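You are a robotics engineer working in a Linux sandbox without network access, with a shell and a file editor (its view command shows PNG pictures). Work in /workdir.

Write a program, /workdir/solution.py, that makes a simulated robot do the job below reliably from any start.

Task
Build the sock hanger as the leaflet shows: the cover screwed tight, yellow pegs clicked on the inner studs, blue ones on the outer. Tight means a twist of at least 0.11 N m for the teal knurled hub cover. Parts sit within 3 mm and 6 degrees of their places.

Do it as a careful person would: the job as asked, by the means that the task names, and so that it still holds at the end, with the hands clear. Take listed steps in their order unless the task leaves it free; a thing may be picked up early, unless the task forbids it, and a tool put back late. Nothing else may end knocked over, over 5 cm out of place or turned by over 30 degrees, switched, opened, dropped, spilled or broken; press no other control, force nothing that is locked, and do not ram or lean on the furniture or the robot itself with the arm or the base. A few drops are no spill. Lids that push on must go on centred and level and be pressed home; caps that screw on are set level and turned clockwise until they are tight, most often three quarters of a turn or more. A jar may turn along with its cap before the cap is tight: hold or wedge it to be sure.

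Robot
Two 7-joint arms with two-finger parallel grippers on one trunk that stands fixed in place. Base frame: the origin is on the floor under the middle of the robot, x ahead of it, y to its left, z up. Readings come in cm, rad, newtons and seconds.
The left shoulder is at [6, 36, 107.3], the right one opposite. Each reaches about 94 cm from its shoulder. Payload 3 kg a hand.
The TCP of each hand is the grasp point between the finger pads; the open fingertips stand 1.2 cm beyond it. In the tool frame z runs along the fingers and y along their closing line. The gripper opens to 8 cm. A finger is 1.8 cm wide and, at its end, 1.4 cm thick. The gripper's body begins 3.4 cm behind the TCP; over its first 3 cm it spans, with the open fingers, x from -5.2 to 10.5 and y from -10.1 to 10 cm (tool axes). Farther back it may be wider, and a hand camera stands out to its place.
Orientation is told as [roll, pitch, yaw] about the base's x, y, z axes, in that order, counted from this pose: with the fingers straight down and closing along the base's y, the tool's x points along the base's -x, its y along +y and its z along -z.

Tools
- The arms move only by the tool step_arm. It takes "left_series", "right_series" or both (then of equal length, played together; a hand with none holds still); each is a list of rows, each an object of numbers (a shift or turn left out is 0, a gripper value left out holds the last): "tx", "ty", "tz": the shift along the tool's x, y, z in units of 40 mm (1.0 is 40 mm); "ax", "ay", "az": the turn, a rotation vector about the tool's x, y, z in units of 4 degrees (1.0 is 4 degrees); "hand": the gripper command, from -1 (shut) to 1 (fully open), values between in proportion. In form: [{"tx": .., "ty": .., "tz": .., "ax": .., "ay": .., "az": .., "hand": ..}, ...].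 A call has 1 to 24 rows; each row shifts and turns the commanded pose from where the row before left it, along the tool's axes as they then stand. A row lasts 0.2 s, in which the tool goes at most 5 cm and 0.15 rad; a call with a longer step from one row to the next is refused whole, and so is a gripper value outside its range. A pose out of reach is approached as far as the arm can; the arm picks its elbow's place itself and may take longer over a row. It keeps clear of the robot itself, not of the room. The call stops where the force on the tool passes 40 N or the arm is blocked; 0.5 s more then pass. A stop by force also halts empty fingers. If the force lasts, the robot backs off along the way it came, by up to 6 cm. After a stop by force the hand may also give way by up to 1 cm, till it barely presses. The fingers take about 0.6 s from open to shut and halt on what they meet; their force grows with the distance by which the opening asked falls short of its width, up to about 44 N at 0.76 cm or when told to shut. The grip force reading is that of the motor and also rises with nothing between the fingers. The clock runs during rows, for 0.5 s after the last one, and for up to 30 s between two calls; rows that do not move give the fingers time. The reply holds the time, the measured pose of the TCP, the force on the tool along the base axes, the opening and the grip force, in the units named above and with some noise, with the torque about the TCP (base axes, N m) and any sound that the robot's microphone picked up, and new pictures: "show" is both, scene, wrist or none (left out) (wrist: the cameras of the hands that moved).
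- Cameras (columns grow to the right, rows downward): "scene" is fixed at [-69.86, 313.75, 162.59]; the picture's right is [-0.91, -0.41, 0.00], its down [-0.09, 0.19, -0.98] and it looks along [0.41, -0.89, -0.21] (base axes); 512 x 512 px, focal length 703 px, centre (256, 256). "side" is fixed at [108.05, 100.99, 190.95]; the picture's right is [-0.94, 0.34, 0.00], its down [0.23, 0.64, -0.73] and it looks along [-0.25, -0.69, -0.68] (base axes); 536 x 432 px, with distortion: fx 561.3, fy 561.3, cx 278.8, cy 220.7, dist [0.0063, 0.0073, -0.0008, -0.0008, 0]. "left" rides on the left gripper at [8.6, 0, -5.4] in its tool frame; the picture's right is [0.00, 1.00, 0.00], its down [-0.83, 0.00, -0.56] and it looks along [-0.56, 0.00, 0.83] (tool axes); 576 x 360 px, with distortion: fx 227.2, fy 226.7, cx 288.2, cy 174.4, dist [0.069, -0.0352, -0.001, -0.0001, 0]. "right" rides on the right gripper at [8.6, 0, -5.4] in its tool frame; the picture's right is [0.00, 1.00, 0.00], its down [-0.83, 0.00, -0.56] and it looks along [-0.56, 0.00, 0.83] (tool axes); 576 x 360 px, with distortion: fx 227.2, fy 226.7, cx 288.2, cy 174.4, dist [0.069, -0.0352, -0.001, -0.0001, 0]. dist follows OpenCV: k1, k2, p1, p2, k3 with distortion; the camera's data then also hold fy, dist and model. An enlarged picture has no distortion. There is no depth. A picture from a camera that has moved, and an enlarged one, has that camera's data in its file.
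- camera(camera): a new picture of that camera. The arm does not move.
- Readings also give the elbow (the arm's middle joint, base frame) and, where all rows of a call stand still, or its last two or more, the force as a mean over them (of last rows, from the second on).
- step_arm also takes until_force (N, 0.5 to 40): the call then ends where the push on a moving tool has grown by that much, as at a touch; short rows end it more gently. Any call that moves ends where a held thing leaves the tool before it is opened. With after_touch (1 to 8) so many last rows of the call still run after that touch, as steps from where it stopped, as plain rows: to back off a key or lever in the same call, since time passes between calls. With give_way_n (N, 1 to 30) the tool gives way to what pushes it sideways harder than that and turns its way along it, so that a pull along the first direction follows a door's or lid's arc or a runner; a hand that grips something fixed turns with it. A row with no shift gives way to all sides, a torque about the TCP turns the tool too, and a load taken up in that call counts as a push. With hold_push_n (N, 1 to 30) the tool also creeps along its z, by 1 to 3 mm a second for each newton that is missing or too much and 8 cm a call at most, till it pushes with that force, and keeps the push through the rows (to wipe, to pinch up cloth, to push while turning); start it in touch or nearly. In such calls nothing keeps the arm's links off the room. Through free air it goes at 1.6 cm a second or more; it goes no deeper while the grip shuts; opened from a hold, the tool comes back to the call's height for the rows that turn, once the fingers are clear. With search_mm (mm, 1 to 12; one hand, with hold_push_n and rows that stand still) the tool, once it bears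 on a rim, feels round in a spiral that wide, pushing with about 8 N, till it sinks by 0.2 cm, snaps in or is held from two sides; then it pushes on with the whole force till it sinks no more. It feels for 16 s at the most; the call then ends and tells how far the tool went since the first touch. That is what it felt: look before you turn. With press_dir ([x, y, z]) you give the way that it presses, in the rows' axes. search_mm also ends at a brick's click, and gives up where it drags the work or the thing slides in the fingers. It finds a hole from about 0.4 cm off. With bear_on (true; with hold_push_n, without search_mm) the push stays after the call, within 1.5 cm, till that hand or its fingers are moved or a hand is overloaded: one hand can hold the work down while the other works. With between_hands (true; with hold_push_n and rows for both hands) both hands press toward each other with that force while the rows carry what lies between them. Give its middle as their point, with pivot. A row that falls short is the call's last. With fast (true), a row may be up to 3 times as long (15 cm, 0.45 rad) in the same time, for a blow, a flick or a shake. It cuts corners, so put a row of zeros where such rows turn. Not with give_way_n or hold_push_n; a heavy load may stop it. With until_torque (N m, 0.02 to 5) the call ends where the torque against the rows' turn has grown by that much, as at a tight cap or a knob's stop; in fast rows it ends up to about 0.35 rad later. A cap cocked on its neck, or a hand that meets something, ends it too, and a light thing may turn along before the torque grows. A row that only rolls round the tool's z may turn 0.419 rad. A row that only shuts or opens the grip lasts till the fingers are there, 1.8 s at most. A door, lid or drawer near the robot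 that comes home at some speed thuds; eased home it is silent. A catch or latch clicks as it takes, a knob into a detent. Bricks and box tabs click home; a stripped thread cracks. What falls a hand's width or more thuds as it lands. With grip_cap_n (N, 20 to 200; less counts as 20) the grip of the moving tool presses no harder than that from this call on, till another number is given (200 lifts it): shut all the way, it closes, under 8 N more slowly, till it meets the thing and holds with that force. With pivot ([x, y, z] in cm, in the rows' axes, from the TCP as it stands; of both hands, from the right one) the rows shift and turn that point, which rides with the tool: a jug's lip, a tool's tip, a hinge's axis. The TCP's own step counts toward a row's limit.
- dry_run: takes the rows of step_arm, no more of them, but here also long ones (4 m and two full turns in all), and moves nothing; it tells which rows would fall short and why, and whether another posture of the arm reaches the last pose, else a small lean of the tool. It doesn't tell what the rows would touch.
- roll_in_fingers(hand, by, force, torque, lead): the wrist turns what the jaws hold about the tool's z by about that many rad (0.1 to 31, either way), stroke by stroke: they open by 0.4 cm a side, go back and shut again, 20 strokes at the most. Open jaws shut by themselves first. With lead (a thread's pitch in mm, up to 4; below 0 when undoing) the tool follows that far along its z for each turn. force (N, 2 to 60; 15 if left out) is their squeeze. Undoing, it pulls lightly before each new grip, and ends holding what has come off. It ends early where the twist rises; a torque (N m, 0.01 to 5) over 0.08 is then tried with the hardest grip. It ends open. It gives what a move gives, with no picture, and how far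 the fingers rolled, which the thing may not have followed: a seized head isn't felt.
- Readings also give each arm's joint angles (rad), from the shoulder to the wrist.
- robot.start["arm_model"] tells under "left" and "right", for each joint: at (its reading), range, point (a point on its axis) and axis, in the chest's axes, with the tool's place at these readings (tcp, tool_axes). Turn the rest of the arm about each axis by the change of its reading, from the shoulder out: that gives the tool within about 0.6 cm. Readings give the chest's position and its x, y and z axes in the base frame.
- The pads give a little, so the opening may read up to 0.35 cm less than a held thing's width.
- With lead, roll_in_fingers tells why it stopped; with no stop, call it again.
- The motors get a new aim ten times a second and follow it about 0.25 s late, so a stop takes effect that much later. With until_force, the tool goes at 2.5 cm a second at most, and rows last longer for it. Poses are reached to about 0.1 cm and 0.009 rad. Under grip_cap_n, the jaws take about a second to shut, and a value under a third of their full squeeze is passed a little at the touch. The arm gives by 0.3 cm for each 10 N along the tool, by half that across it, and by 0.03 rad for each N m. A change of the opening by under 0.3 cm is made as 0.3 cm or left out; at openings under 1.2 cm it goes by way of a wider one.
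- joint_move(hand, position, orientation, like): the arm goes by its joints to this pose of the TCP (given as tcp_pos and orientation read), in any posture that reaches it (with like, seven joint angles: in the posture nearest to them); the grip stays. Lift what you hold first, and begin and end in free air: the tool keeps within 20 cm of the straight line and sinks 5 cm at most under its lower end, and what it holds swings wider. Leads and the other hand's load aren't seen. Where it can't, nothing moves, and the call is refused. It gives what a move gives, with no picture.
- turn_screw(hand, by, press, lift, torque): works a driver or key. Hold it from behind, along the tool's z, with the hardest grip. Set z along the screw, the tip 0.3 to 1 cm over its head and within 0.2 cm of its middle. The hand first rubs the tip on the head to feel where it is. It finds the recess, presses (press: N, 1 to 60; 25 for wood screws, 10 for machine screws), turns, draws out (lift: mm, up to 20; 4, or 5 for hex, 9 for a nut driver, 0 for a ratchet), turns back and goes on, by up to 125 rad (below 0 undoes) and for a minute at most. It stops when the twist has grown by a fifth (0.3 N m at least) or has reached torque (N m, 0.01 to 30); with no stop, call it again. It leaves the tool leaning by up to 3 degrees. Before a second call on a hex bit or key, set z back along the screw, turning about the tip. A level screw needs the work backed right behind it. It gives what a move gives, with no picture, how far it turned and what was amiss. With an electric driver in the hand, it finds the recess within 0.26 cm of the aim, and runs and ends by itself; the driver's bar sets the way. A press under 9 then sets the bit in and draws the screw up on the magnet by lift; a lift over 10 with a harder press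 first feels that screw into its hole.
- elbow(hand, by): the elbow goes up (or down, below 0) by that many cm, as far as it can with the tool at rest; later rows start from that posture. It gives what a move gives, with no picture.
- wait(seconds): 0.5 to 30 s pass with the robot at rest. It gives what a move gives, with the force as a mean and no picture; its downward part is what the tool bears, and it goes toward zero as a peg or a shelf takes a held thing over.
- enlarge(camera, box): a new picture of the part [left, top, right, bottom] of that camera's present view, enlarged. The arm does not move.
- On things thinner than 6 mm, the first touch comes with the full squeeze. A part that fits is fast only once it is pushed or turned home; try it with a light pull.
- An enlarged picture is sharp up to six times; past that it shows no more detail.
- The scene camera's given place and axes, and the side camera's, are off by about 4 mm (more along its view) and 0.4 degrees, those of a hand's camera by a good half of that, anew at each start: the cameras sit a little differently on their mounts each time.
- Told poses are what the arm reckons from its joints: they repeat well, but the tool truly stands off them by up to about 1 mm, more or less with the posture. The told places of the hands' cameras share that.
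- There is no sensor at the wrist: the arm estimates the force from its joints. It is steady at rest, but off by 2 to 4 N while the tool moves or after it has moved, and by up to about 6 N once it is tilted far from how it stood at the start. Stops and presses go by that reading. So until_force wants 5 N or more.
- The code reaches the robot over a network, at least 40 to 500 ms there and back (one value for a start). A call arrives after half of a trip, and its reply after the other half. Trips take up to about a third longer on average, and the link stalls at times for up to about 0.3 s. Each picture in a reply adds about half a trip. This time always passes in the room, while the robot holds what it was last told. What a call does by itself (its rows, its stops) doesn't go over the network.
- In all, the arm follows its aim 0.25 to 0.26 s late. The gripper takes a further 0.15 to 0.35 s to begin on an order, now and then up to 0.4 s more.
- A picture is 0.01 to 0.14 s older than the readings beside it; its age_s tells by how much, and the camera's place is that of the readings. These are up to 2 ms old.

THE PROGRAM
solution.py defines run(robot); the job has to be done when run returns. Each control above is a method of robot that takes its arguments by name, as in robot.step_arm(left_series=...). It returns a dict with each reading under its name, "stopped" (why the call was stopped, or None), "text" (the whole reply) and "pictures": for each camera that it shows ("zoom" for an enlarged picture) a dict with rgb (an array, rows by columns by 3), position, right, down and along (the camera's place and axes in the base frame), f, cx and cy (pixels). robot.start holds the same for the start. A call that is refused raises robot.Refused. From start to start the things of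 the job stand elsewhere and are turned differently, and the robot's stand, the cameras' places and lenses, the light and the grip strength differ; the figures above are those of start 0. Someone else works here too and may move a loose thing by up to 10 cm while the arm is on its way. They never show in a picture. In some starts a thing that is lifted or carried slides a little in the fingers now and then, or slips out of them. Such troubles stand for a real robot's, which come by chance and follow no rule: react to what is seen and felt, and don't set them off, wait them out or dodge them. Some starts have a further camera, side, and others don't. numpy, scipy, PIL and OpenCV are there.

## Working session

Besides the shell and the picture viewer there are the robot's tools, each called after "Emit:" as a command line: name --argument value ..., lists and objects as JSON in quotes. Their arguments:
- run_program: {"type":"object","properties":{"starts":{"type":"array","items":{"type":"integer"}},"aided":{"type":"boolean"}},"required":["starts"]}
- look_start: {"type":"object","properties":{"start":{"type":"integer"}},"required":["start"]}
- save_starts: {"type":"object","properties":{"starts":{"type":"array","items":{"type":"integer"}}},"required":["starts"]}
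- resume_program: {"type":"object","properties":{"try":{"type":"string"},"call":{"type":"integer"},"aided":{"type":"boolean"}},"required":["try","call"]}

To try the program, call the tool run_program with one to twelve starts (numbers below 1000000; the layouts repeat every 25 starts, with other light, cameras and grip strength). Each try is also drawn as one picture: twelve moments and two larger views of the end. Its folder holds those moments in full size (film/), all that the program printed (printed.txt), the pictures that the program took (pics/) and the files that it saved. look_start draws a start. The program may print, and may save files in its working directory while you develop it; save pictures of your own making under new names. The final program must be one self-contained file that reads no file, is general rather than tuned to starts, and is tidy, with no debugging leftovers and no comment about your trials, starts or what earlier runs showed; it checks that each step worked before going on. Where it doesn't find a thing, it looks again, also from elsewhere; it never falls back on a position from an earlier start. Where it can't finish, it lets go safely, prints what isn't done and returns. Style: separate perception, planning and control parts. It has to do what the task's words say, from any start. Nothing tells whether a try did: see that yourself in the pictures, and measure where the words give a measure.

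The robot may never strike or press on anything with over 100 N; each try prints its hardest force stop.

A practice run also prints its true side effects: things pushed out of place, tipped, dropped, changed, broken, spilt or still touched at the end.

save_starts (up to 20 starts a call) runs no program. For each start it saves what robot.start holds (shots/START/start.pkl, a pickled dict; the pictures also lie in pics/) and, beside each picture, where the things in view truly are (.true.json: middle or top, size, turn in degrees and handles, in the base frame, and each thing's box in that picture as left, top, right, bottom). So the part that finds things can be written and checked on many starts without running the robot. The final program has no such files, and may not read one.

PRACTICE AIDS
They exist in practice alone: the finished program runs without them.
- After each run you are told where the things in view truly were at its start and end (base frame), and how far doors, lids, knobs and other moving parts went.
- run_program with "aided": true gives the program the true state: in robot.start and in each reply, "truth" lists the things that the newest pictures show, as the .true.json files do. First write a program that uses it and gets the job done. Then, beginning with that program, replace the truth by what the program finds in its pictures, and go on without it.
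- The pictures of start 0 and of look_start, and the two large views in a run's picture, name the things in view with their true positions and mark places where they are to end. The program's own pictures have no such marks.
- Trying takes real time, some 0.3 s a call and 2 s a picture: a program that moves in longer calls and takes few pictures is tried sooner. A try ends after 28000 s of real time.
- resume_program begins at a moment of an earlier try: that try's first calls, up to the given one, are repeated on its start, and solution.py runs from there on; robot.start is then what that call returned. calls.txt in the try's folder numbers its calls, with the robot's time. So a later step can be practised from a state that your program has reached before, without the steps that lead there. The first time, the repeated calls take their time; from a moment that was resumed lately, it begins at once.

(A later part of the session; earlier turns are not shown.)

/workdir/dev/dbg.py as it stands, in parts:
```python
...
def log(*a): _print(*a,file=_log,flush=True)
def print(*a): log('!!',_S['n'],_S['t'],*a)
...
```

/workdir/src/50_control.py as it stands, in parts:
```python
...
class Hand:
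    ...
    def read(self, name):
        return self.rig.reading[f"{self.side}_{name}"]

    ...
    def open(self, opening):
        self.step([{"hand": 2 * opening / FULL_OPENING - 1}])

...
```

Emit:
run_program --starts '[700,701,702,706,707,710,712,713,715,716]' --aided true

```text
start 700: the program ran to its end; ended at 2082 s after 1070 calls; force stops 0; side effects: none; picture: runs/030_start700/film.png
truly, at the start (base frame, cm): teal hanger hub middle [77.4, 3.6, 75.3], turned -72.0 degrees; white hanger arm middle [62.2, 22.3, 75.1], turned -91.0 degrees; white hanger arm middle [66.2, 24.1, 75.1], turned -82.0 degrees; white hanger arm middle [71.2, 25.5, 75.1], turned -82.0 degrees; white hanger arm middle [75.8, 24.6, 75.1], turned -97.0 degrees; white hanger arm middle [91.2, 29.2, 75.1], turned -103.0 degrees; white hanger arm middle [84.1, 30.8, 75.1], turned -79.0 degrees; teal knurled hub cover middle [59.2, -28.6, 75.0], turned -84.0 degrees; yellow hanger peg middle [70.8, -27.6, 78.0], turned -62.0 degrees; yellow hanger peg middle [82.6, -38.3, 78.0], turned -62.0 degrees; yellow hanger peg middle [75.4, -36.5, 78.0], turned -62.0 degrees; yellow hanger peg middle [78.0, -29.5, 78.0], turned -62.0 degrees; yellow hanger peg middle [82.8, -26.9, 78.0], turned -62.0 degrees; yellow hanger peg middle [85.2, -31.3, 78.0], turned -62.0 degrees; blue hanger peg middle [73.1, -32.1, 78.0], turned -62.0 degrees; blue hanger peg middle [77.8, -40.9, 78.0], turned -62.0 degrees
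truly, at the end (base frame, cm): teal hanger hub middle [65.7, 4.1, 75.3], turned 150.0 degrees; white hanger arm middle [75.7, 3.6, 75.1], turned -31.0 degrees; white hanger arm middle [60.1, 3.5, 75.1], turned -150.0 degrees; white hanger arm middle [68.1, 17.1, 75.1], turned 89.0 degrees; white hanger arm middle [75.8, 12.6, 75.1], turned 30.0 degrees; white hanger arm middle [68.0, -0.9, 75.1], turned -90.0 degrees; white hanger arm middle [60.1, 12.5, 75.1], turned 151.0 degrees; teal knurled hub cover middle [68.0, 8.1, 76.4], turned -134.0 degrees; yellow hanger peg middle [75.6, 12.5, 78.6], turned -150.0 degrees; yellow hanger peg middle [68.1, 16.9, 78.6], turned 88.0 degrees; yellow hanger peg middle [75.5, 3.7, 78.6], turned 149.0 degrees; yellow hanger peg middle [60.3, 12.4, 78.6], turned 151.0 degrees; yellow hanger peg middle [68.0, -0.7, 78.6], turned -89.0 degrees; yellow hanger peg middle [60.3, 3.6, 78.6], turned -150.0 degrees; blue hanger peg middle [55.3, 15.3, 78.6], turned 150.0 degrees; blue hanger peg middle [68.2, 22.7, 78.6], turned -91.0 degrees

start 701: the program ran to its end; ended at 1578 s after 900 calls; force stops 0; side effects: none; picture: runs/030_start701/film.png
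truly, at the start (base frame, cm): teal hanger hub middle [73.0, 1.2, 75.3], turned -71.0 degrees; white hanger arm middle [58.4, 32.1, 75.1], turned -90.0 degrees; white hanger arm middle [66.9, 30.6, 75.1], turned -86.0 degrees; white hanger arm middle [70.9, 32.2, 75.1], turned -89.0 degrees; white hanger arm middle [74.7, 26.9, 75.1], turned -92.0 degrees; white hanger arm middle [79.7, 31.7, 75.1], turned -97.0 degrees; white hanger arm middle [88.4, 17.4, 75.1], turned -76.0 degrees; teal knurled hub cover middle [60.8, -23.4, 75.0], turned -73.0 degrees; yellow hanger peg middle [74.5, -11.9, 78.0], turned -90.0 degrees; yellow hanger peg middle [79.9, -27.0, 78.0], turned -90.0 degrees; yellow hanger peg middle [74.4, -21.9, 78.0], turned -90.0 degrees; yellow hanger peg middle [79.9, -17.0, 78.0], turned -90.0 degrees; yellow hanger peg middle [85.4, -17.0, 78.0], turned -90.0 degrees; yellow hanger peg middle [85.4, -22.0, 78.0], turned -90.0 degrees; blue hanger peg middle [74.4, -16.9, 78.0], turned -90.0 degrees; blue hanger peg middle [74.4, -26.9, 78.0], turned -90.0 degrees
truly, at the end (base frame, cm): teal hanger hub middle [69.3, 12.0, 75.3], turned -30.0 degrees; white hanger arm middle [74.8, 12.6, 75.1], turned 31.0 degrees; white hanger arm middle [67.0, 16.9, 75.1], turned 90.0 degrees; white hanger arm middle [67.2, -1.1, 75.1], turned -89.0 degrees; white hanger arm middle [75.0, 3.6, 75.1], turned -29.0 degrees; white hanger arm middle [59.4, 3.3, 75.1], turned -149.0 degrees; white hanger arm middle [59.2, 12.4, 75.1], turned 151.0 degrees; teal knurled hub cover middle [67.1, 8.0, 76.4], turned 27.0 degrees; yellow hanger peg middle [74.8, 3.7, 78.6], turned -30.0 degrees; yellow hanger peg middle [59.5, 3.4, 78.6], turned 31.0 degrees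; yellow hanger peg middle [67.0, 16.7, 78.6], turned -90.0 degrees; yellow hanger peg middle [74.6, 12.5, 78.6], turned 32.0 degrees; yellow hanger peg middle [59.4, 12.3, 78.6], turned -29.0 degrees; yellow hanger peg middle [67.2, -0.9, 78.6], turned -89.0 degrees; blue hanger peg middle [67.0, 22.5, 78.6], turned 90.0 degrees; blue hanger peg middle [67.2, -6.7, 78.6], turned 90.0 degrees

start 702: the program ran to its end; ended at 1502 s after 774 calls; force stops 0; side effects: none; picture: runs/030_start702/film.png
truly, at the start (base frame, cm): teal hanger hub middle [70.1, -2.1, 75.3], turned -113.0 degrees; white hanger arm middle [62.1, 31.4, 75.1], turned -89.0 degrees; white hanger arm middle [60.4, 15.6, 75.1], turned -86.0 degrees; white hanger arm middle [71.8, 24.0, 75.1], turned -87.0 degrees; white hanger arm middle [76.5, 27.8, 75.1], turned -84.0 degrees; white hanger arm middle [91.3, 22.4, 75.1], turned -75.0 degrees; white hanger arm middle [80.9, 21.8, 75.1], turned -86.0 degrees; teal knurled hub cover middle [61.8, -22.5, 75.0], turned -67.0 degrees; yellow hanger peg middle [73.6, -24.4, 78.0], turned -90.0 degrees; yellow hanger peg middle [79.0, -39.4, 78.0], turned -90.0 degrees; yellow hanger peg middle [73.6, -34.4, 78.0], turned -90.0 degrees; yellow hanger peg middle [79.1, -29.4, 78.0], turned -90.0 degrees; yellow hanger peg middle [84.6, -29.5, 78.0], turned -90.0 degrees; yellow hanger peg middle [84.6, -34.5, 78.0], turned -90.0 degrees; blue hanger peg middle [73.6, -29.4, 78.0], turned -90.0 degrees; blue hanger peg middle [73.5, -39.4, 78.0], turned -90.0 degrees
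truly, at the end (base frame, cm): teal hanger hub middle [64.7, 5.9, 75.3], turned 30.0 degrees; white hanger arm middle [66.8, -7.0, 75.1], turned -90.0 degrees; white hanger arm middle [74.8, 6.5, 75.1], turned 30.0 degrees; white hanger arm middle [74.7, -2.6, 75.1], turned -30.0 degrees; white hanger arm middle [59.2, 6.5, 75.1], turned 150.0 degrees; white hanger arm middle [59.2, -2.6, 75.1], turned -150.0 degrees; white hanger arm middle [67.1, 10.9, 75.1], turned 89.0 degrees; teal knurled hub cover middle [66.9, 1.9, 76.4], turned -161.0 degrees; yellow hanger peg middle [59.3, -2.5, 78.6], turned -149.0 degrees; yellow hanger peg middle [67.1, 10.7, 78.6], turned 90.0 degrees; yellow hanger peg middle [74.5, -2.5, 78.6], turned 150.0 degrees; yellow hanger peg middle [66.8, -6.8, 78.6], turned 90.0 degrees; yellow hanger peg middle [59.4, 6.4, 78.6], turned 150.0 degrees; yellow hanger peg middle [74.6, 6.3, 78.6], turned 27.0 degrees; blue hanger peg middle [79.6, 9.2, 78.6], turned 30.0 degrees; blue hanger peg middle [67.1, 16.5, 78.6], turned 89.0 degrees

start 706: the program ran to its end; ended at 2585 s after 1112 calls; force stops 0; side effects: octo yellow1 on the floor; picture: runs/030_start706/film.png
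truly, at the start (base frame, cm): teal hanger hub middle [76.1, -2.8, 75.3], turned -120.0 degrees; white hanger arm middle [57.3, 22.4, 75.1], turned -83.0 degrees; white hanger arm middle [63.6, 28.8, 75.1], turned -106.0 degrees; white hanger arm middle [69.7, 30.1, 75.1], turned -84.0 degrees; white hanger arm middle [75.5, 27.9, 75.1], turned -78.0 degrees; white hanger arm middle [80.8, 30.3, 75.1], turned -92.0 degrees; white hanger arm middle [85.5, 30.5, 75.1], turned -90.0 degrees; teal knurled hub cover middle [59.8, -23.1, 75.0], turned -58.0 degrees; yellow hanger peg middle [71.6, -26.2, 78.0], turned -82.0 degrees; yellow hanger peg middle [79.2, -40.3, 78.0], turned -82.0 degrees; yellow hanger peg middle [73.1, -36.1, 78.0], turned -82.0 degrees; yellow hanger peg middle [77.8, -30.4, 78.0], turned -82.0 degrees; yellow hanger peg middle [83.2, -29.6, 78.0], turned -82.0 degrees; yellow hanger peg middle [84.0, -34.5, 78.0], turned -82.0 degrees; blue hanger peg middle [72.4, -31.1, 78.0], turned -82.0 degrees; blue hanger peg middle [73.8, -41.0, 78.0], turned -82.0 degrees
truly, at the end (base frame, cm): teal hanger hub middle [72.1, 5.7, 75.3], turned -120.0 degrees; white hanger arm middle [63.5, 0.2, 75.1], turned -121.0 degrees; white hanger arm middle [59.2, 8.0, 75.1], turned 179.0 degrees; white hanger arm middle [77.1, 8.3, 75.1], turned 3.0 degrees; white hanger arm middle [72.9, 0.4, 75.1], turned -57.0 degrees; white hanger arm middle [63.3, 15.6, 75.1], turned 124.0 degrees; white hanger arm middle [72.6, 15.7, 75.1], turned 60.0 degrees; teal knurled hub cover middle [68.1, 8.0, 76.4], turned 57.0 degrees; yellow hanger peg middle [63.4, 15.4, 78.6], turned -53.0 degrees; yellow hanger peg middle [30.6, 4.8, 0.6], turned 69.0 degrees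; yellow hanger peg middle [72.5, 15.6, 78.6], turned -119.0 degrees; yellow hanger peg middle [72.8, 0.5, 78.6], turned -58.0 degrees; yellow hanger peg middle [63.3, 0.3, 78.7], turned -127.0 degrees; yellow hanger peg middle [59.3, 8.0, 78.6], turned 0.0 degrees; blue hanger peg middle [62.0, -45.0, 77.2], turned 0.0 degrees; blue hanger peg middle [73.7, -41.0, 78.0], turned -82.0 degrees

start 707: the program ran to its end; ended at 1898 s after 876 calls; force stops 0; side effects: none; picture: runs/030_start707/film.png
truly, at the start (base frame, cm): teal hanger hub middle [77.6, 4.7, 75.3], turned -82.0 degrees; white hanger arm middle [59.2, 26.2, 75.1], turned -87.0 degrees; white hanger arm middle [65.5, 20.0, 75.1], turned -107.0 degrees; white hanger arm middle [71.1, 33.4, 75.1], turned -91.0 degrees; white hanger arm middle [74.5, 33.3, 75.1], turned -89.0 degrees; white hanger arm middle [91.3, 28.1, 75.1], turned -83.0 degrees; white hanger arm middle [79.7, 24.2, 75.1], turned -74.0 degrees; teal knurled hub cover middle [59.9, -22.2, 75.0], turned -69.0 degrees; yellow hanger peg middle [72.4, -17.7, 78.0], turned -88.0 degrees; yellow hanger peg middle [78.4, -32.5, 78.0], turned -88.0 degrees; yellow hanger peg middle [72.7, -27.7, 78.0], turned -88.0 degrees; yellow hanger peg middle [78.0, -22.5, 78.0], turned -88.0 degrees; yellow hanger peg middle [83.5, -22.3, 78.0], turned -88.0 degrees; yellow hanger peg middle [83.7, -27.3, 78.0], turned -88.0 degrees; blue hanger peg middle [72.5, -22.7, 78.0], turned -88.0 degrees; blue hanger peg middle [72.9, -32.7, 78.0], turned -88.0 degrees
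truly, at the end (base frame, cm): teal hanger hub middle [72.6, 7.8, 75.3], turned -93.0 degrees; white hanger arm middle [59.9, 4.0, 75.1], turned -154.0 degrees; white hanger arm middle [67.4, -0.9, 75.1], turned -93.0 degrees; white hanger arm middle [76.0, 12.1, 75.1], turned 27.0 degrees; white hanger arm middle [60.5, 12.9, 75.1], turned 147.0 degrees; white hanger arm middle [68.5, 17.0, 75.1], turned 87.0 degrees; white hanger arm middle [75.5, 3.1, 75.1], turned -33.0 degrees; teal knurled hub cover middle [68.0, 8.1, 76.4], turned 70.0 degrees; yellow hanger peg middle [67.5, -0.7, 78.6], turned -94.0 degrees; yellow hanger peg middle [75.3, 3.2, 78.6], turned -33.0 degrees; yellow hanger peg middle [60.1, 4.1, 78.6], turned 26.0 degrees; yellow hanger peg middle [60.6, 12.8, 78.6], turned -31.0 degrees; yellow hanger peg middle [75.8, 12.0, 78.6], turned 27.0 degrees; yellow hanger peg middle [68.5, 16.8, 78.6], turned -91.0 degrees; blue hanger peg middle [55.7, 16.0, 78.6], turned 148.0 degrees; blue hanger peg middle [54.9, 1.6, 78.6], turned 27.0 degrees

start 710: the program ran to its end; ended at 1512 s after 847 calls; force stops 0; side effects: none; picture: runs/030_start710/film.png
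truly, at the start (base frame, cm): teal hanger hub middle [77.0, 2.8, 75.3], turned -69.0 degrees; white hanger arm middle [58.6, 31.9, 75.1], turned -123.0 degrees; white hanger arm middle [66.4, 28.0, 75.1], turned -83.0 degrees; white hanger arm middle [71.5, 24.1, 75.1], turned -95.0 degrees; white hanger arm middle [76.4, 30.3, 75.1], turned -92.0 degrees; white hanger arm middle [81.8, 31.4, 75.1], turned -92.0 degrees; white hanger arm middle [90.3, 20.0, 75.1], turned -88.0 degrees; teal knurled hub cover middle [68.1, -15.3, 75.0], turned -96.0 degrees; yellow hanger peg middle [73.6, -26.2, 78.0], turned -97.0 degrees; yellow hanger peg middle [77.4, -41.8, 78.0], turned -97.0 degrees; yellow hanger peg middle [72.5, -36.2, 78.0], turned -97.0 degrees; yellow hanger peg middle [78.5, -31.8, 78.0], turned -97.0 degrees; yellow hanger peg middle [84.0, -32.5, 78.0], turned -97.0 degrees; yellow hanger peg middle [83.4, -37.5, 78.0], turned -97.0 degrees; blue hanger peg middle [73.0, -31.2, 78.0], turned -97.0 degrees; blue hanger peg middle [71.9, -41.1, 78.0], turned -97.0 degrees
truly, at the end (base frame, cm): teal hanger hub middle [73.6, 6.4, 75.3], turned -86.0 degrees; white hanger arm middle [68.4, 15.1, 75.1], turned 94.0 degrees; white hanger arm middle [61.5, 1.1, 75.1], turned -146.0 degrees; white hanger arm middle [69.6, -2.9, 75.1], turned -85.0 degrees; white hanger arm middle [77.0, 2.1, 75.1], turned -26.0 degrees; white hanger arm middle [76.5, 11.1, 75.1], turned 34.0 degrees; white hanger arm middle [60.9, 10.1, 75.1], turned 154.0 degrees; teal knurled hub cover middle [69.0, 6.1, 76.4], turned 61.0 degrees; yellow hanger peg middle [69.6, -2.7, 78.6], turned -85.0 degrees; yellow hanger peg middle [61.7, 1.2, 78.6], turned 35.0 degrees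; yellow hanger peg middle [61.1, 10.0, 78.6], turned -27.0 degrees; yellow hanger peg middle [76.8, 2.2, 78.6], turned -26.0 degrees; yellow hanger peg middle [76.3, 11.0, 78.6], turned 34.0 degrees; yellow hanger peg middle [68.4, 14.9, 78.6], turned 94.0 degrees; blue hanger peg middle [56.9, -2.1, 78.6], turned -146.0 degrees; blue hanger peg middle [82.0, -0.3, 78.6], turned 154.0 degrees

start 712: the program ran to its end; ended at 1724 s after 824 calls; force stops 0; side effects: none; picture: runs/030_start712/film.png
truly, at the start (base frame, cm): teal hanger hub middle [73.0, 4.2, 75.3], turned -79.0 degrees; white hanger arm middle [57.3, 30.8, 75.1], turned -83.0 degrees; white hanger arm middle [64.4, 22.1, 75.1], turned -104.0 degrees; white hanger arm middle [71.1, 29.8, 75.1], turned -86.0 degrees; white hanger arm middle [77.0, 29.5, 75.1], turned -86.0 degrees; white hanger arm middle [80.8, 22.2, 75.1], turned -87.0 degrees; white hanger arm middle [87.8, 31.4, 75.1], turned -68.0 degrees; teal knurled hub cover middle [62.5, -22.8, 75.0], turned -86.0 degrees; yellow hanger peg middle [71.6, -10.1, 78.0], turned -86.0 degrees; yellow hanger peg middle [78.2, -24.7, 78.0], turned -86.0 degrees; yellow hanger peg middle [72.3, -20.1, 78.0], turned -86.0 degrees; yellow hanger peg middle [77.5, -14.7, 78.0], turned -86.0 degrees; yellow hanger peg middle [83.0, -14.3, 78.0], turned -86.0 degrees; yellow hanger peg middle [83.3, -19.3, 78.0], turned -86.0 degrees; blue hanger peg middle [72.0, -15.1, 78.0], turned -86.0 degrees; blue hanger peg middle [72.7, -25.1, 78.0], turned -86.0 degrees
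truly, at the end (base frame, cm): teal hanger hub middle [64.4, 13.8, 75.3], turned 34.0 degrees; white hanger arm middle [67.5, 1.0, 75.1], turned -86.0 degrees; white hanger arm middle [74.4, 15.0, 75.1], turned 34.0 degrees; white hanger arm middle [75.1, 6.0, 75.1], turned -26.0 degrees; white hanger arm middle [66.3, 18.9, 75.1], turned 95.0 degrees; white hanger arm middle [58.9, 13.9, 75.1], turned 154.0 degrees; white hanger arm middle [59.5, 4.9, 75.1], turned -145.0 degrees; teal knurled hub cover middle [67.0, 10.0, 76.4], turned 124.0 degrees; yellow hanger peg middle [74.3, 14.8, 78.6], turned 33.0 degrees; yellow hanger peg middle [67.5, 1.2, 78.6], turned 94.0 degrees; yellow hanger peg middle [66.3, 18.7, 78.6], turned 95.0 degrees; yellow hanger peg middle [74.9, 6.0, 78.6], turned -27.0 degrees; yellow hanger peg middle [59.7, 5.1, 78.6], turned 35.0 degrees; yellow hanger peg middle [59.0, 13.8, 78.6], turned -26.0 degrees; blue hanger peg middle [65.9, 24.5, 78.6], turned -86.0 degrees; blue hanger peg middle [80.1, 3.5, 78.6], turned -26.0 degrees

start 713: the program ran to its end; ended at 1528 s after 810 calls; force stops 0; side effects: none; picture: runs/030_start713/film.png
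truly, at the start (base frame, cm): teal hanger hub middle [76.0, -3.2, 75.3], turned -119.0 degrees; white hanger arm middle [59.4, 24.7, 75.1], turned -111.0 degrees; white hanger arm middle [65.5, 15.2, 75.1], turned -84.0 degrees; white hanger arm middle [71.3, 28.4, 75.1], turned -89.0 degrees; white hanger arm middle [77.4, 16.5, 75.1], turned -88.0 degrees; white hanger arm middle [91.7, 30.4, 75.1], turned -101.0 degrees; white hanger arm middle [84.1, 30.3, 75.1], turned -120.0 degrees; teal knurled hub cover middle [58.1, -19.2, 75.0], turned -90.0 degrees; yellow hanger peg middle [72.3, -20.6, 78.0], turned -96.0 degrees; yellow hanger peg middle [76.3, -36.0, 78.0], turned -96.0 degrees; yellow hanger peg middle [71.3, -30.5, 78.0], turned -96.0 degrees; yellow hanger peg middle [77.2, -26.1, 78.0], turned -96.0 degrees; yellow hanger peg middle [82.7, -26.6, 78.0], turned -96.0 degrees; yellow hanger peg middle [82.2, -31.6, 78.0], turned -96.0 degrees; blue hanger peg middle [71.8, -25.5, 78.0], turned -96.0 degrees; blue hanger peg middle [70.8, -35.5, 78.0], turned -96.0 degrees
truly, at the end (base frame, cm): teal hanger hub middle [64.5, -1.9, 75.3], turned 146.0 degrees; white hanger arm middle [59.0, -2.1, 75.1], turned -153.0 degrees; white hanger arm middle [59.6, 6.9, 75.1], turned 147.0 degrees; white hanger arm middle [66.5, -7.1, 75.1], turned -93.0 degrees; white hanger arm middle [67.8, 10.9, 75.1], turned 86.0 degrees; white hanger arm middle [74.5, -3.1, 75.1], turned -34.0 degrees; white hanger arm middle [75.2, 5.9, 75.1], turned 26.0 degrees; teal knurled hub cover middle [67.1, 1.9, 76.4], turned -84.0 degrees; yellow hanger peg middle [59.7, 6.8, 78.6], turned 147.0 degrees; yellow hanger peg middle [75.0, 5.8, 78.6], turned -154.0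 degrees; yellow hanger peg middle [67.8, 10.7, 78.6], turned -94.0 degrees; yellow hanger peg middle [74.4, -3.0, 78.6], turned 146.0 degrees; yellow hanger peg middle [66.5, -6.8, 78.6], turned -94.0 degrees; yellow hanger peg middle [59.2, -2.0, 78.6], turned -152.0 degrees; blue hanger peg middle [79.2, -6.2, 78.6], turned -34.0 degrees; blue hanger peg middle [54.0, -4.6, 78.6], turned -153.0 degrees

start 715: the program ran to its end; ended at 1817 s after 880 calls; force stops 0; side effects: none; picture: runs/030_start715/film.png
truly, at the start (base frame, cm): teal hanger hub middle [77.3, 4.7, 75.3], turned -125.0 degrees; white hanger arm middle [56.1, 26.3, 75.1], turned -79.0 degrees; white hanger arm middle [64.0, 22.6, 75.1], turned -92.0 degrees; white hanger arm middle [71.0, 32.4, 75.1], turned -99.0 degrees; white hanger arm middle [76.7, 30.6, 75.1], turned -87.0 degrees; white hanger arm middle [90.9, 19.5, 75.1], turned -89.0 degrees; white hanger arm middle [83.6, 27.5, 75.1], turned -115.0 degrees; teal knurled hub cover middle [65.5, -13.9, 75.0], turned -113.0 degrees; yellow hanger peg middle [74.1, -24.2, 78.0], turned -102.0 degrees; yellow hanger peg middle [76.2, -40.0, 78.0], turned -102.0 degrees; yellow hanger peg middle [71.9, -34.0, 78.0], turned -102.0 degrees; yellow hanger peg middle [78.4, -30.2, 78.0], turned -102.0 degrees; yellow hanger peg middle [83.7, -31.4, 78.0], turned -102.0 degrees; yellow hanger peg middle [82.7, -36.3, 78.0], turned -102.0 degrees; blue hanger peg middle [73.0, -29.1, 78.0], turned -102.0 degrees; blue hanger peg middle [70.9, -38.9, 78.0], turned -102.0 degrees
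truly, at the end (base frame, cm): teal hanger hub middle [72.8, 4.9, 75.3], turned -111.0 degrees; white hanger arm middle [65.6, -1.9, 75.1], turned -107.0 degrees; white hanger arm middle [74.4, -0.2, 75.1], turned -48.0 degrees; white hanger arm middle [62.8, 13.5, 75.1], turned 130.0 degrees; white hanger arm middle [59.7, 5.0, 75.1], turned -168.0 degrees; white hanger arm middle [71.7, 15.0, 75.1], turned 70.0 degrees; white hanger arm middle [77.4, 8.3, 75.1], turned 13.0 degrees; teal knurled hub cover middle [68.5, 6.6, 76.4], turned -8.0 degrees; yellow hanger peg middle [59.8, 5.0, 78.6], turned -169.0 degrees; yellow hanger peg middle [74.1, -30.2, 78.0], turned -101.0 degrees; yellow hanger peg middle [71.6, 14.8, 78.6], turned -111.0 degrees; yellow hanger peg middle [65.7, -1.7, 78.6], turned -109.0 degrees; yellow hanger peg middle [74.2, -0.1, 78.6], turned -48.0 degrees; yellow hanger peg middle [62.9, 13.3, 78.6], turned -50.0 degrees; blue hanger peg middle [73.0, -29.0, 78.0], turned -102.0 degrees; blue hanger peg middle [70.9, -38.8, 78.0], turned -102.0 degrees

start 716: the program ran to its end; ended at 1850 s after 967 calls; force stops 0; side effects: none; picture: runs/030_start716/film.png
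truly, at the start (base frame, cm): teal hanger hub middle [75.5, -3.4, 75.3], turned -101.0 degrees; white hanger arm middle [58.8, 16.8, 75.1], turned -61.0 degrees; white hanger arm middle [65.2, 33.5, 75.1], turned -75.0 degrees; white hanger arm middle [70.4, 31.1, 75.1], turned -89.0 degrees; white hanger arm middle [75.3, 33.1, 75.1], turned -76.0 degrees; white hanger arm middle [90.0, 22.1, 75.1], turned -78.0 degrees; white hanger arm middle [81.8, 22.1, 75.1], turned -98.0 degrees; teal knurled hub cover middle [60.3, -20.3, 75.0], turned -61.0 degrees; yellow hanger peg middle [74.5, -24.9, 78.0], turned -103.0 degrees; yellow hanger peg middle [76.5, -40.7, 78.0], turned -103.0 degrees; yellow hanger peg middle [72.3, -34.6, 78.0], turned -103.0 degrees; yellow hanger peg middle [78.7, -31.0, 78.0], turned -103.0 degrees; yellow hanger peg middle [84.1, -32.2, 78.0], turned -103.0 degrees; yellow hanger peg middle [83.0, -37.1, 78.0], turned -103.0 degrees; blue hanger peg middle [73.4, -29.8, 78.0], turned -103.0 degrees; blue hanger peg middle [71.2, -39.5, 78.0], turned -103.0 degrees
truly, at the end (base frame, cm): teal hanger hub middle [71.7, 1.7, 75.3], turned -93.0 degrees; white hanger arm middle [74.7, -3.0, 75.1], turned -33.0 degrees; white hanger arm middle [75.2, 6.0, 75.1], turned 27.0 degrees; white hanger arm middle [59.1, -2.2, 75.1], turned -153.0 degrees; white hanger arm middle [59.7, 6.9, 75.1], turned 146.0 degrees; white hanger arm middle [67.6, 10.9, 75.1], turned 87.0 degrees; white hanger arm middle [66.7, -7.1, 75.1], turned -93.0 degrees; teal knurled hub cover middle [67.2, 2.0, 76.4], turned 81.0 degrees; yellow hanger peg middle [59.3, -2.1, 78.6], turned -153.0 degrees; yellow hanger peg middle [59.9, 6.8, 78.6], turned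 -33.0 degrees; yellow hanger peg middle [74.5, -2.8, 78.6], turned -34.0 degrees; yellow hanger peg middle [66.7, -6.9, 78.6], turned -96.0 degrees; yellow hanger peg middle [67.6, 10.7, 78.6], turned -94.0 degrees; yellow hanger peg middle [75.0, 5.9, 78.6], turned 27.0 degrees; blue hanger peg middle [80.2, 8.6, 78.6], turned 26.0 degrees; blue hanger peg middle [79.4, -6.0, 78.6], turned -33.0 degrees
```

```bash
cd /workdir; cp -r src bak/k; for s in runs/030_*; do echo $s $(grep -c DROP $s/log.txt) drops $(grep -c '^> straighten' $s/log.txt) straighten $(grep '!!' $s/log.txt | tail -1); grep HANGER $s/log.txt | tail -1; done; echo; grep -E "^(> |!!|  DROP|  TOOK|  NOPLAN|  SCAN|  STOCK|    loose|    hunches)" runs/030_start715/log.txt | tail -120 | cut -c1-220
```

```text
runs/030_start700 5 drops 8 straighten !! 1070 2082.0 The sock hanger is built.
  HANGER 1059 hub [  67.92    8.     73.99 -150.4 ] skews [ 0.2  0.5  0.1  0.8 -0.4  0.9] s [0.92 0.92 0.9  0.82 0.9  0.92]
runs/030_start701 5 drops 10 straighten !! 900 1577.7 The sock hanger is built.
  HANGER 889 hub [67.17  7.92 74.06 30.51] skews [ 0.6 -0.2 -0.1  0.3 -0.2  0.6] s [0.89 0.91 0.92 0.9  0.85 0.9 ]
runs/030_start702 5 drops 6 straighten !! 774 1502.3 The sock hanger is built.
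  HANGER 762 hub [66.98  1.99 73.98 89.45] skews [-0.3  0.2  0.7 -0.6 -0.2  0.6] s [0.9  0.9  0.91 0.76 0.91 0.91]
runs/030_start706 5 drops 0 straighten !! 1112 2584.6 Not done: yellow pegs (1 not fitted), blue pegs (6 not fitted), the last check.
  HANGER 260 hub [ 67.49   1.96  73.94 -62.85] skews [1.7 1.3 2.3 3.6 2.6 2.2] s [0.93 0.86 0.8  0.87 0.85 0.92]
runs/030_start707 5 drops 6 straighten !! 876 1897.4 The sock hanger is built.
  HANGER 865 hub [ 67.97   8.04  74.11 -33.73] skews [ 0.3  0.8  0.5  1.   0.1 -0. ] s [0.89 0.85 0.91 0.92 0.88 0.9 ]
runs/030_start710 5 drops 6 straighten !! 847 1512.0 The sock hanger is built.
  HANGER 836 hub [ 68.97   6.04  73.97 -26.25] skews [-0.1  0.   0.3 -0.1  0.3  0.6] s [0.92 0.91 0.82 0.88 0.86 0.86]
runs/030_start712 5 drops 6 straighten !! 824 1724.0 The sock hanger is built.
  HANGER 813 hub [67.    9.82 73.94 93.85] skews [ 0.5 -0.2  0.2 -0.6 -0.2  0. ] s [0.9  0.9  0.9  0.82 0.89 0.86]
runs/030_start713 5 drops 7 straighten !! 810 1528.4 The sock hanger is built.
  HANGER 799 hub [  67.15    2.03   74.13 -154.26] skews [ 0.8  0.7  0.2  0.5 -0.1  0.9] s [0.92 0.89 0.9  0.91 0.81 0.92]
runs/030_start715 4 drops 0 straighten !! 880 1816.5 Not done: yellow pegs (1 not fitted), blue pegs (6 not fitted), the last check.
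  HANGER 281 hub [ 68.68   6.57  73.98 -51.71] skews [3.6 4.  2.1 1.4 3.  3.6] s [0.89 0.82 0.79 0.82 0.83 0.9 ]
runs/030_start716 5 drops 4 straighten !! 967 1850.0 The sock hanger is built.
  HANGER 955 hub [ 67.2    2.16  74.07 -33.31] skews [ 0.1  0.3  0.5 -0.2  0.8  0.2] s [0.92 0.92 0.91 0.87 0.92 0.92]

> make_room 738 t=None yellow
> set_aside 738 t=None blue
> take 738 t=None 
  NOPLAN
> make_room 738 t=None blue 1
> set_aside 738 t=None yellow
> take 738 t=None 
  NOPLAN
> make_room 738 t=None yellow 0
> set_aside 738 t=None blue
> take 738 t=None 
  NOPLAN
> shove 738 t=None yellow
!! 738 None Looking the table over again: a part cannot be taken where it lies.
> recover 738 t=None
> take_stock 738 t=None
  STOCK table 73.96 hub [ 68.57   6.71  73.96 -51.35] board [ 77.92 -32.6   73.96  77.97] edge 51.8 backdrop 97.0 filled 12
    loose b[ 81.7 -41.1  78. ] b[ 71.  -38.8  78. ] b[ 77.4 -35.   78. ] b[ 73.1 -29.   78. ] b[ 84.9 -26.4  78. ] b[ 79.5 -25.3  78. ] y[ 74.1 -30.2  78.2]
    hunches 
> fit_peg 773 t=None yellow
> take 773 t=None 
  NOPLAN
> fetch 773 t=None 
> set_aside 773 t=None yellow
> take 773 t=None 
  NOPLAN
> shove 773 t=None yellow
> make_room 773 t=None yellow
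> set_aside 773 t=None blue
> take 773 t=None 
  NOPLAN
> make_room 773 t=None blue 1
> set_aside 773 t=None yellow
> take 773 t=None 
  NOPLAN
> make_room 773 t=None yellow 0
> set_aside 773 t=None blue
> take 773 t=None 
  NOPLAN
!! 773 None Looking the table over again: a part cannot be taken where it lies.
> recover 773 t=None
> take_stock 773 t=None
  STOCK table 73.96 hub [ 68.58   6.7   73.96 -51.35] board [ 77.93 -32.61  73.96  77.96] edge 51.8 backdrop 97.0 filled 12
    loose b[ 81.7 -41.1  78. ] b[ 71.  -38.8  78. ] b[ 77.4 -35.1  78. ] b[ 73.1 -29.   78. ] b[ 84.9 -26.4  78. ] b[ 79.5 -25.3  78. ] y[ 74.1 -30.2  78.2]
    hunches 
> fit_peg 808 t=None yellow
> take 808 t=None 
  NOPLAN
> fetch 808 t=None 
> set_aside 808 t=None yellow
> take 808 t=None 
  NOPLAN
> make_room 808 t=None yellow
> set_aside 808 t=None blue
> take 808 t=None 
  NOPLAN
> make_room 808 t=None blue 1
> set_aside 808 t=None yellow
> take 808 t=None 
  NOPLAN
> make_room 808 t=None yellow 0
> set_aside 808 t=None blue
> take 808 t=None 
  NOPLAN
> shove 808 t=None yellow
!! 808 None Looking the table over again: a part cannot be taken where it lies.
> recover 808 t=None
> take_stock 808 t=None
  STOCK table 73.96 hub [ 68.58   6.71  73.96 -51.44] board [ 77.96 -32.6   73.96  77.98] edge 51.8 backdrop 97.0 filled 12
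    loose b[ 81.8 -41.1  78. ] b[ 71.  -38.8  78. ] b[ 77.4 -35.   78. ] b[ 73.1 -29.   78. ] b[ 84.9 -26.4  78. ] b[ 79.5 -25.3  78. ] y[ 74.1 -30.2  78.2]
    hunches 
> fit_peg 844 t=None yellow
> take 844 t=None 
  NOPLAN
> fetch 844 t=None 
> set_aside 844 t=None yellow
> take 844 t=None 
  NOPLAN
> shove 844 t=None yellow
> make_room 844 t=None yellow
> set_aside 844 t=None blue
> take 844 t=None 
  NOPLAN
> make_room 844 t=None blue 1
> set_aside 844 t=None yellow
> take 844 t=None 
  NOPLAN
> make_room 844 t=None yellow 0
> set_aside 844 t=None blue
> take 844 t=None 
  NOPLAN
!! 844 None Looking the table over again: a part cannot be taken where it lies.
> recover 844 t=None
> take_stock 844 t=None
  STOCK table 73.96 hub [ 68.6    6.71  73.96 -51.3 ] board [ 77.92 -32.6   73.96  77.97] edge 51.8 backdrop 97.0 filled 12
    loose b[ 81.7 -41.1  78. ] b[ 71.  -38.8  78. ] b[ 77.4 -35.   78. ] b[ 73.1 -29.   78. ] b[ 84.9 -26.4  78. ] b[ 79.5 -25.3  78. ] y[ 74.1 -30.2  78.2]
    hunches 
> fit_peg 879 t=None yellow
> take 879 t=None 
  NOPLAN
> fetch 879 t=None 
> set_aside 879 t=None yellow
> take 879 t=None 
  NOPLAN
> make_room 879 t=None yellow
> set_aside 879 t=None blue
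> take 879 t=None 
  NOPLAN
> make_room 879 t=None blue 1
> set_aside 879 t=None yellow
> take 879 t=None 
  NOPLAN
> make_room 879 t=None yellow 0
> set_aside 879 t=None blue
> take 879 t=None 
  NOPLAN
> shove 879 t=None yellow
!! 879 None Looking the table over again: a part cannot be taken where it lies.
> finish 879 t=None
!! 880 1816.5 Not done: yellow pegs (1 not fitted), blue pegs (6 not fitted), the last check.
```

```bash
cd /workdir && grep -nE "^(!!|  DROP)" runs/030_start706/log.txt | cut -c1-200
```

```text
143:  DROP 89 arm row 7 [72.27  4.51 79.04]
145:!! 90 182.2 Looking the table over again: the arm part is not in the jaws.
458:  DROP 296 yellow row 2 [ 72.18 -33.28  86.75]
460:!! 297 598.7 Looking the table over again: the yellow part is not in the jaws.
491:  DROP 315 yellow row 2 [ 77.84 -37.46  86.72]
493:!! 316 637.9 Looking the table over again: the yellow part is not in the jaws.
560:!! 361 730.1 Looking the table over again: the yellow part is not in the jaws.
600:  DROP 385 yellow row 7 [58.51  1.98 87.18]
602:!! 386 795.3 Looking the table over again: the yellow part is not in the jaws.
675:!! 441 None Looking the table over again: the yellow part is not where it was.
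746:  DROP 496 yellow row 5 [ 61.94 -30.05  87.41]
748:!! 497 1074.8 Looking the table over again: the yellow part is not in the jaws.
967:!! 637 None Looking the table over again: no yellow part is to be seen.
1052:!! 685 None Looking the table over again: no yellow part is to be seen.
1175:!! 759 1761.5 Looking the table over again: the hub part is not in the jaws.
1254:!! 816 None Looking the table over again: the cover is not where it was.
1348:!! 882 None Looking the table over again: the yellow part is not where it was.
1417:!! 935 None Looking the table over again: the yellow part is not where it was.
1500:!! 995 None Looking the table over again: no yellow part is to be seen.
1609:!! 1066 None Looking the table over again: no yellow part is to be seen.
1665:!! 1112 2584.6 Not done: yellow pegs (1 not fitted), blue pegs (6 not fitted), the last check.
```

```bash
cd /workdir && cat > dev/t27.py <<'EOF'
"""where natural slips happened"""
import glob,re
for f in sorted(glob.glob('runs/02[3-9]*/log.txt')+glob.glob('runs/03*/log.txt')):
    L=open(f).read().split('\n')
    for i,l in enumerate(L):
        if l.startswith('!!') and 'not in the jaws' in l:
            prev=L[max(0,i-4):i]
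            if any('DROP' in p for p in prev): continue
            j=i-1
            while j>0 and not L[j].startswith('  TOOK'): j-=1
            moves=[m for m in L[j:i] if re.match(r'    \d+ t=',m)]
            k=j
            while k>0 and not re.match(r'    \d+ t=',L[k]): k-=1
            P=lambda m:re.search(r'p=\[(.*?)\]',m).group(1)
            last=[m for m in L[i-4:i] if re.match(r'    \d+ t=',m)]
            if not last: continue
            print(f.split('/')[1],l.split('the ')[-2].split()[0],'moves',len(moves),'from',P(L[k]),'at',P(last[-1]),re.search(r'w=\S+',last[-1]).group(0))
EOF
python3 dev/t27.py
```

```text
023_start400 arm moves 1 from 76.24 27.2  75.73 at 73.26  7.31 77.75 w=0.0
023_start401 arm moves 1 from 66.68 33.39 75.7  at 65.48 26.94 79.02 w=0.0
023_start402 arm moves 1 from 60.23 18.01 75.83 at 60.98 15.45 79.31 w=0.0
023_start402 blue moves 1 from  73.49 -29.3   79.51 at 66.97 -7.86 87.42 w=0.0
023_start402 blue moves 1 from  78.98 -34.29  79.59 at  78.95 -34.27  87.49 w=0.0
023_start402 blue moves 1 from  84.39 -39.17  79.7  at  66.7  -16.05  87.56 w=0.0
023_start403 arm moves 1 from 69.67 31.83 75.79 at 63.3  10.34 77.24 w=0.0
023_start403 arm moves 1 from 74.98 33.73 75.78 at 74.58  3.94 77.82 w=0.0
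023_start403 arm moves 1 from 75.1  12.94 75.8  at 74.49  3.84 77.17 w=0.0
023_start405 arm moves 1 from 76.59 32.35 75.81 at 75.79 25.09 77.73 w=0.0
023_start405 yellow moves 1 from  84.32 -27.88  79.55 at 78.4  -1.29 87.01 w=0.0
023_start405 blue moves 1 from  81.21 -23.93  79.54 at  73.16 -16.19  84.62 w=0.0
024_start407 arm moves 1 from 82.99 32.66 75.85 at 80.14 28.36 77.89 w=0.0
024_start413 arm moves 1 from 59.67 15.13 75.91 at 61.32  1.36 77.77 w=0.0
024_start413 cover moves 15 from 83.   32.63 75.86 at  58.18 -19.16  76.07 w=0.0
024_start413 yellow moves 1 from  76.85 -46.69  76.08 at  76.35 -46.57  80.   w=0.0
024_start415 arm moves 1 from 55.64 28.87 75.81 at 68.76  0.71 79.05 w=0.0
025_start403 arm moves 1 from 81.23 28.83 75.77 at 74.61 10.46 77.09 w=0.0
025_start403 yellow moves 1 from  83.77 -26.59  79.58 at  79.36 -13.79  86.84 w=0.0
025_start405 arm moves 1 from 82.99 32.91 75.76 at 70.15 18.26 77.7  w=0.0
025_start405 blue moves 1 from  79.97 -31.31  79.6  at 77.17 -5.19 82.48 w=0.0
025_start416 blue moves 1 from  81.9  -41.92  79.61 at  81.85 -41.93  87.27 w=0.0
025_start417 arm moves 1 from 69.44 29.45 75.74 at 68.34 15.59 79.25 w=0.0
026_start413 arm moves 1 from 81.92 31.68 75.75 at 73.33 20.98 77.67 w=0.0
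026_start413 blue moves 1 from  70.75 -35.45  79.54 at 76.41 -9.43 86.88 w=0.0
026_start413 blue moves 1 from  76.76 -30.93  79.49 at  65.89 -18.22  82.02 w=0.0
026_start415 arm moves 1 from 55.62 28.77 75.79 at 58.9  22.36 79.07 w=0.0
026_start415 arm moves 1 from 74.94 16.57 75.85 at 74.3  27.51 77.88 w=0.0
026_start415 blue moves 1 from  72.69 -29.09  79.59 at  74.35 -21.48  82.   w=0.0
026_start418 blue moves 12 from  72.93 -15.99  79.41 at  79.89 -13.    76.44 w=1.95
026_start419 blue moves 1 from  84.48 -40.62  79.57 at  84.41 -40.43  87.5  w=0.0
026_start422 hub moves 1 from 65.83  8.42 77.66 at 66.57  8.76 79.29 w=0.0
027_start426 arm moves 1 from 66.77 33.32 75.91 at 64.68 23.   79.18 w=0.0
027_start426 yellow moves 1 from  74.5  -12.09  79.63 at 65.97 -3.19 82.34 w=0.0
027_start429 blue moves 1 from  77.02 -24.8   79.53 at  69.61 -18.65  82.05 w=0.0
027_start433 cover moves 14 from 82.92 35.69 75.69 at  64.95 -14.93  75.98 w=0.0
027_start435 yellow moves 1 from  78.51 -31.72  79.6  at  78.29 -31.26  87.3  w=0.0
029_start600 arm moves 1 from 83.02 32.47 75.81 at 73.78 17.27 77.73 w=0.0
029_start603 arm moves 7 from 84.5  31.33 75.84 at 80.86 30.71 81.59 w=2.41
029_start608 arm moves 1 from 77.63 17.37 75.71 at 69.37  1.71 79.31 w=0.0
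029_start608 arm moves 48 from 77.63 17.37 75.71 at 74.61  8.9  76.72 w=0.95
029_start608 arm moves 1 from 74.04  0.25 75.96 at 74.   29.46 76.62 w=0.73
029_start608 blue moves 1 from  82.01 -32.86  79.41 at  70.98 -26.97  79.38 w=0.75
029_start608 blue moves 7 from  88.38 -21.75  77.33 at  89.81 -22.37  76.47 w=1.97
029_start608 blue moves 8 from  73.69 -27.07  75.81 at  90.33 -22.25  76.76 w=1.96
029_start608 blue moves 39 from  73.69 -27.07  75.81 at  90.44 -22.3   76.78 w=1.96
029_start608 blue moves 18 from  71.03 -47.9   78.61 at  90.92 -26.16  76.76 w=1.96
029_start608 blue moves 35 from  71.03 -47.9   78.61 at  90.92 -26.18  76.75 w=1.96
029_start621 blue moves 32 from  85.64 -27.27  79.58 at  86.65 -27.31  76.79 w=1.96
029_start621 blue moves 63 from  85.64 -27.27  79.58 at  86.67 -27.33  76.79 w=1.96
029_start624 arm moves 1 from 82.12 37.84 75.91 at 76.73 29.38 77.9  w=0.0
029_start624 arm moves 1 from 79.94 34.19 75.93 at 71.21 20.92 77.83 w=0.0
030_start700 arm moves 1 from 65.92 26.62 75.75 at 72.46  6.19 78.31 w=0.0
030_start700 arm moves 1 from 76.22  9.51 76.48 at 66.84 18.93 78.9  w=0.0
030_start700 yellow moves 1 from 61.79 20.81 78.78 at 65.14 16.46 82.11 w=0.0
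030_start706 yellow moves 1 from  79.26 -40.4   79.41 at 63.83 -8.32 87.36 w=0.0
030_start706 hub moves 1 from 74.03 22.07 77.53 at 67.93  7.91 78.73 w=0.0
030_start716 arm moves 1 from 64.49 35.96 75.8  at 66.94 23.74 79.27 w=0.0
030_start716 arm moves 1 from 80.66 22.29 75.85 at 78.8  20.01 77.74 w=0.0
030_start716 yellow moves 1 from  82.95 -37.19  79.65 at  82.71 -35.52  86.91 w=0.0
030_start716 blue moves 1 from  79.9  -26.21  79.52 at  60.79 -10.73  82.23 w=0.96
```

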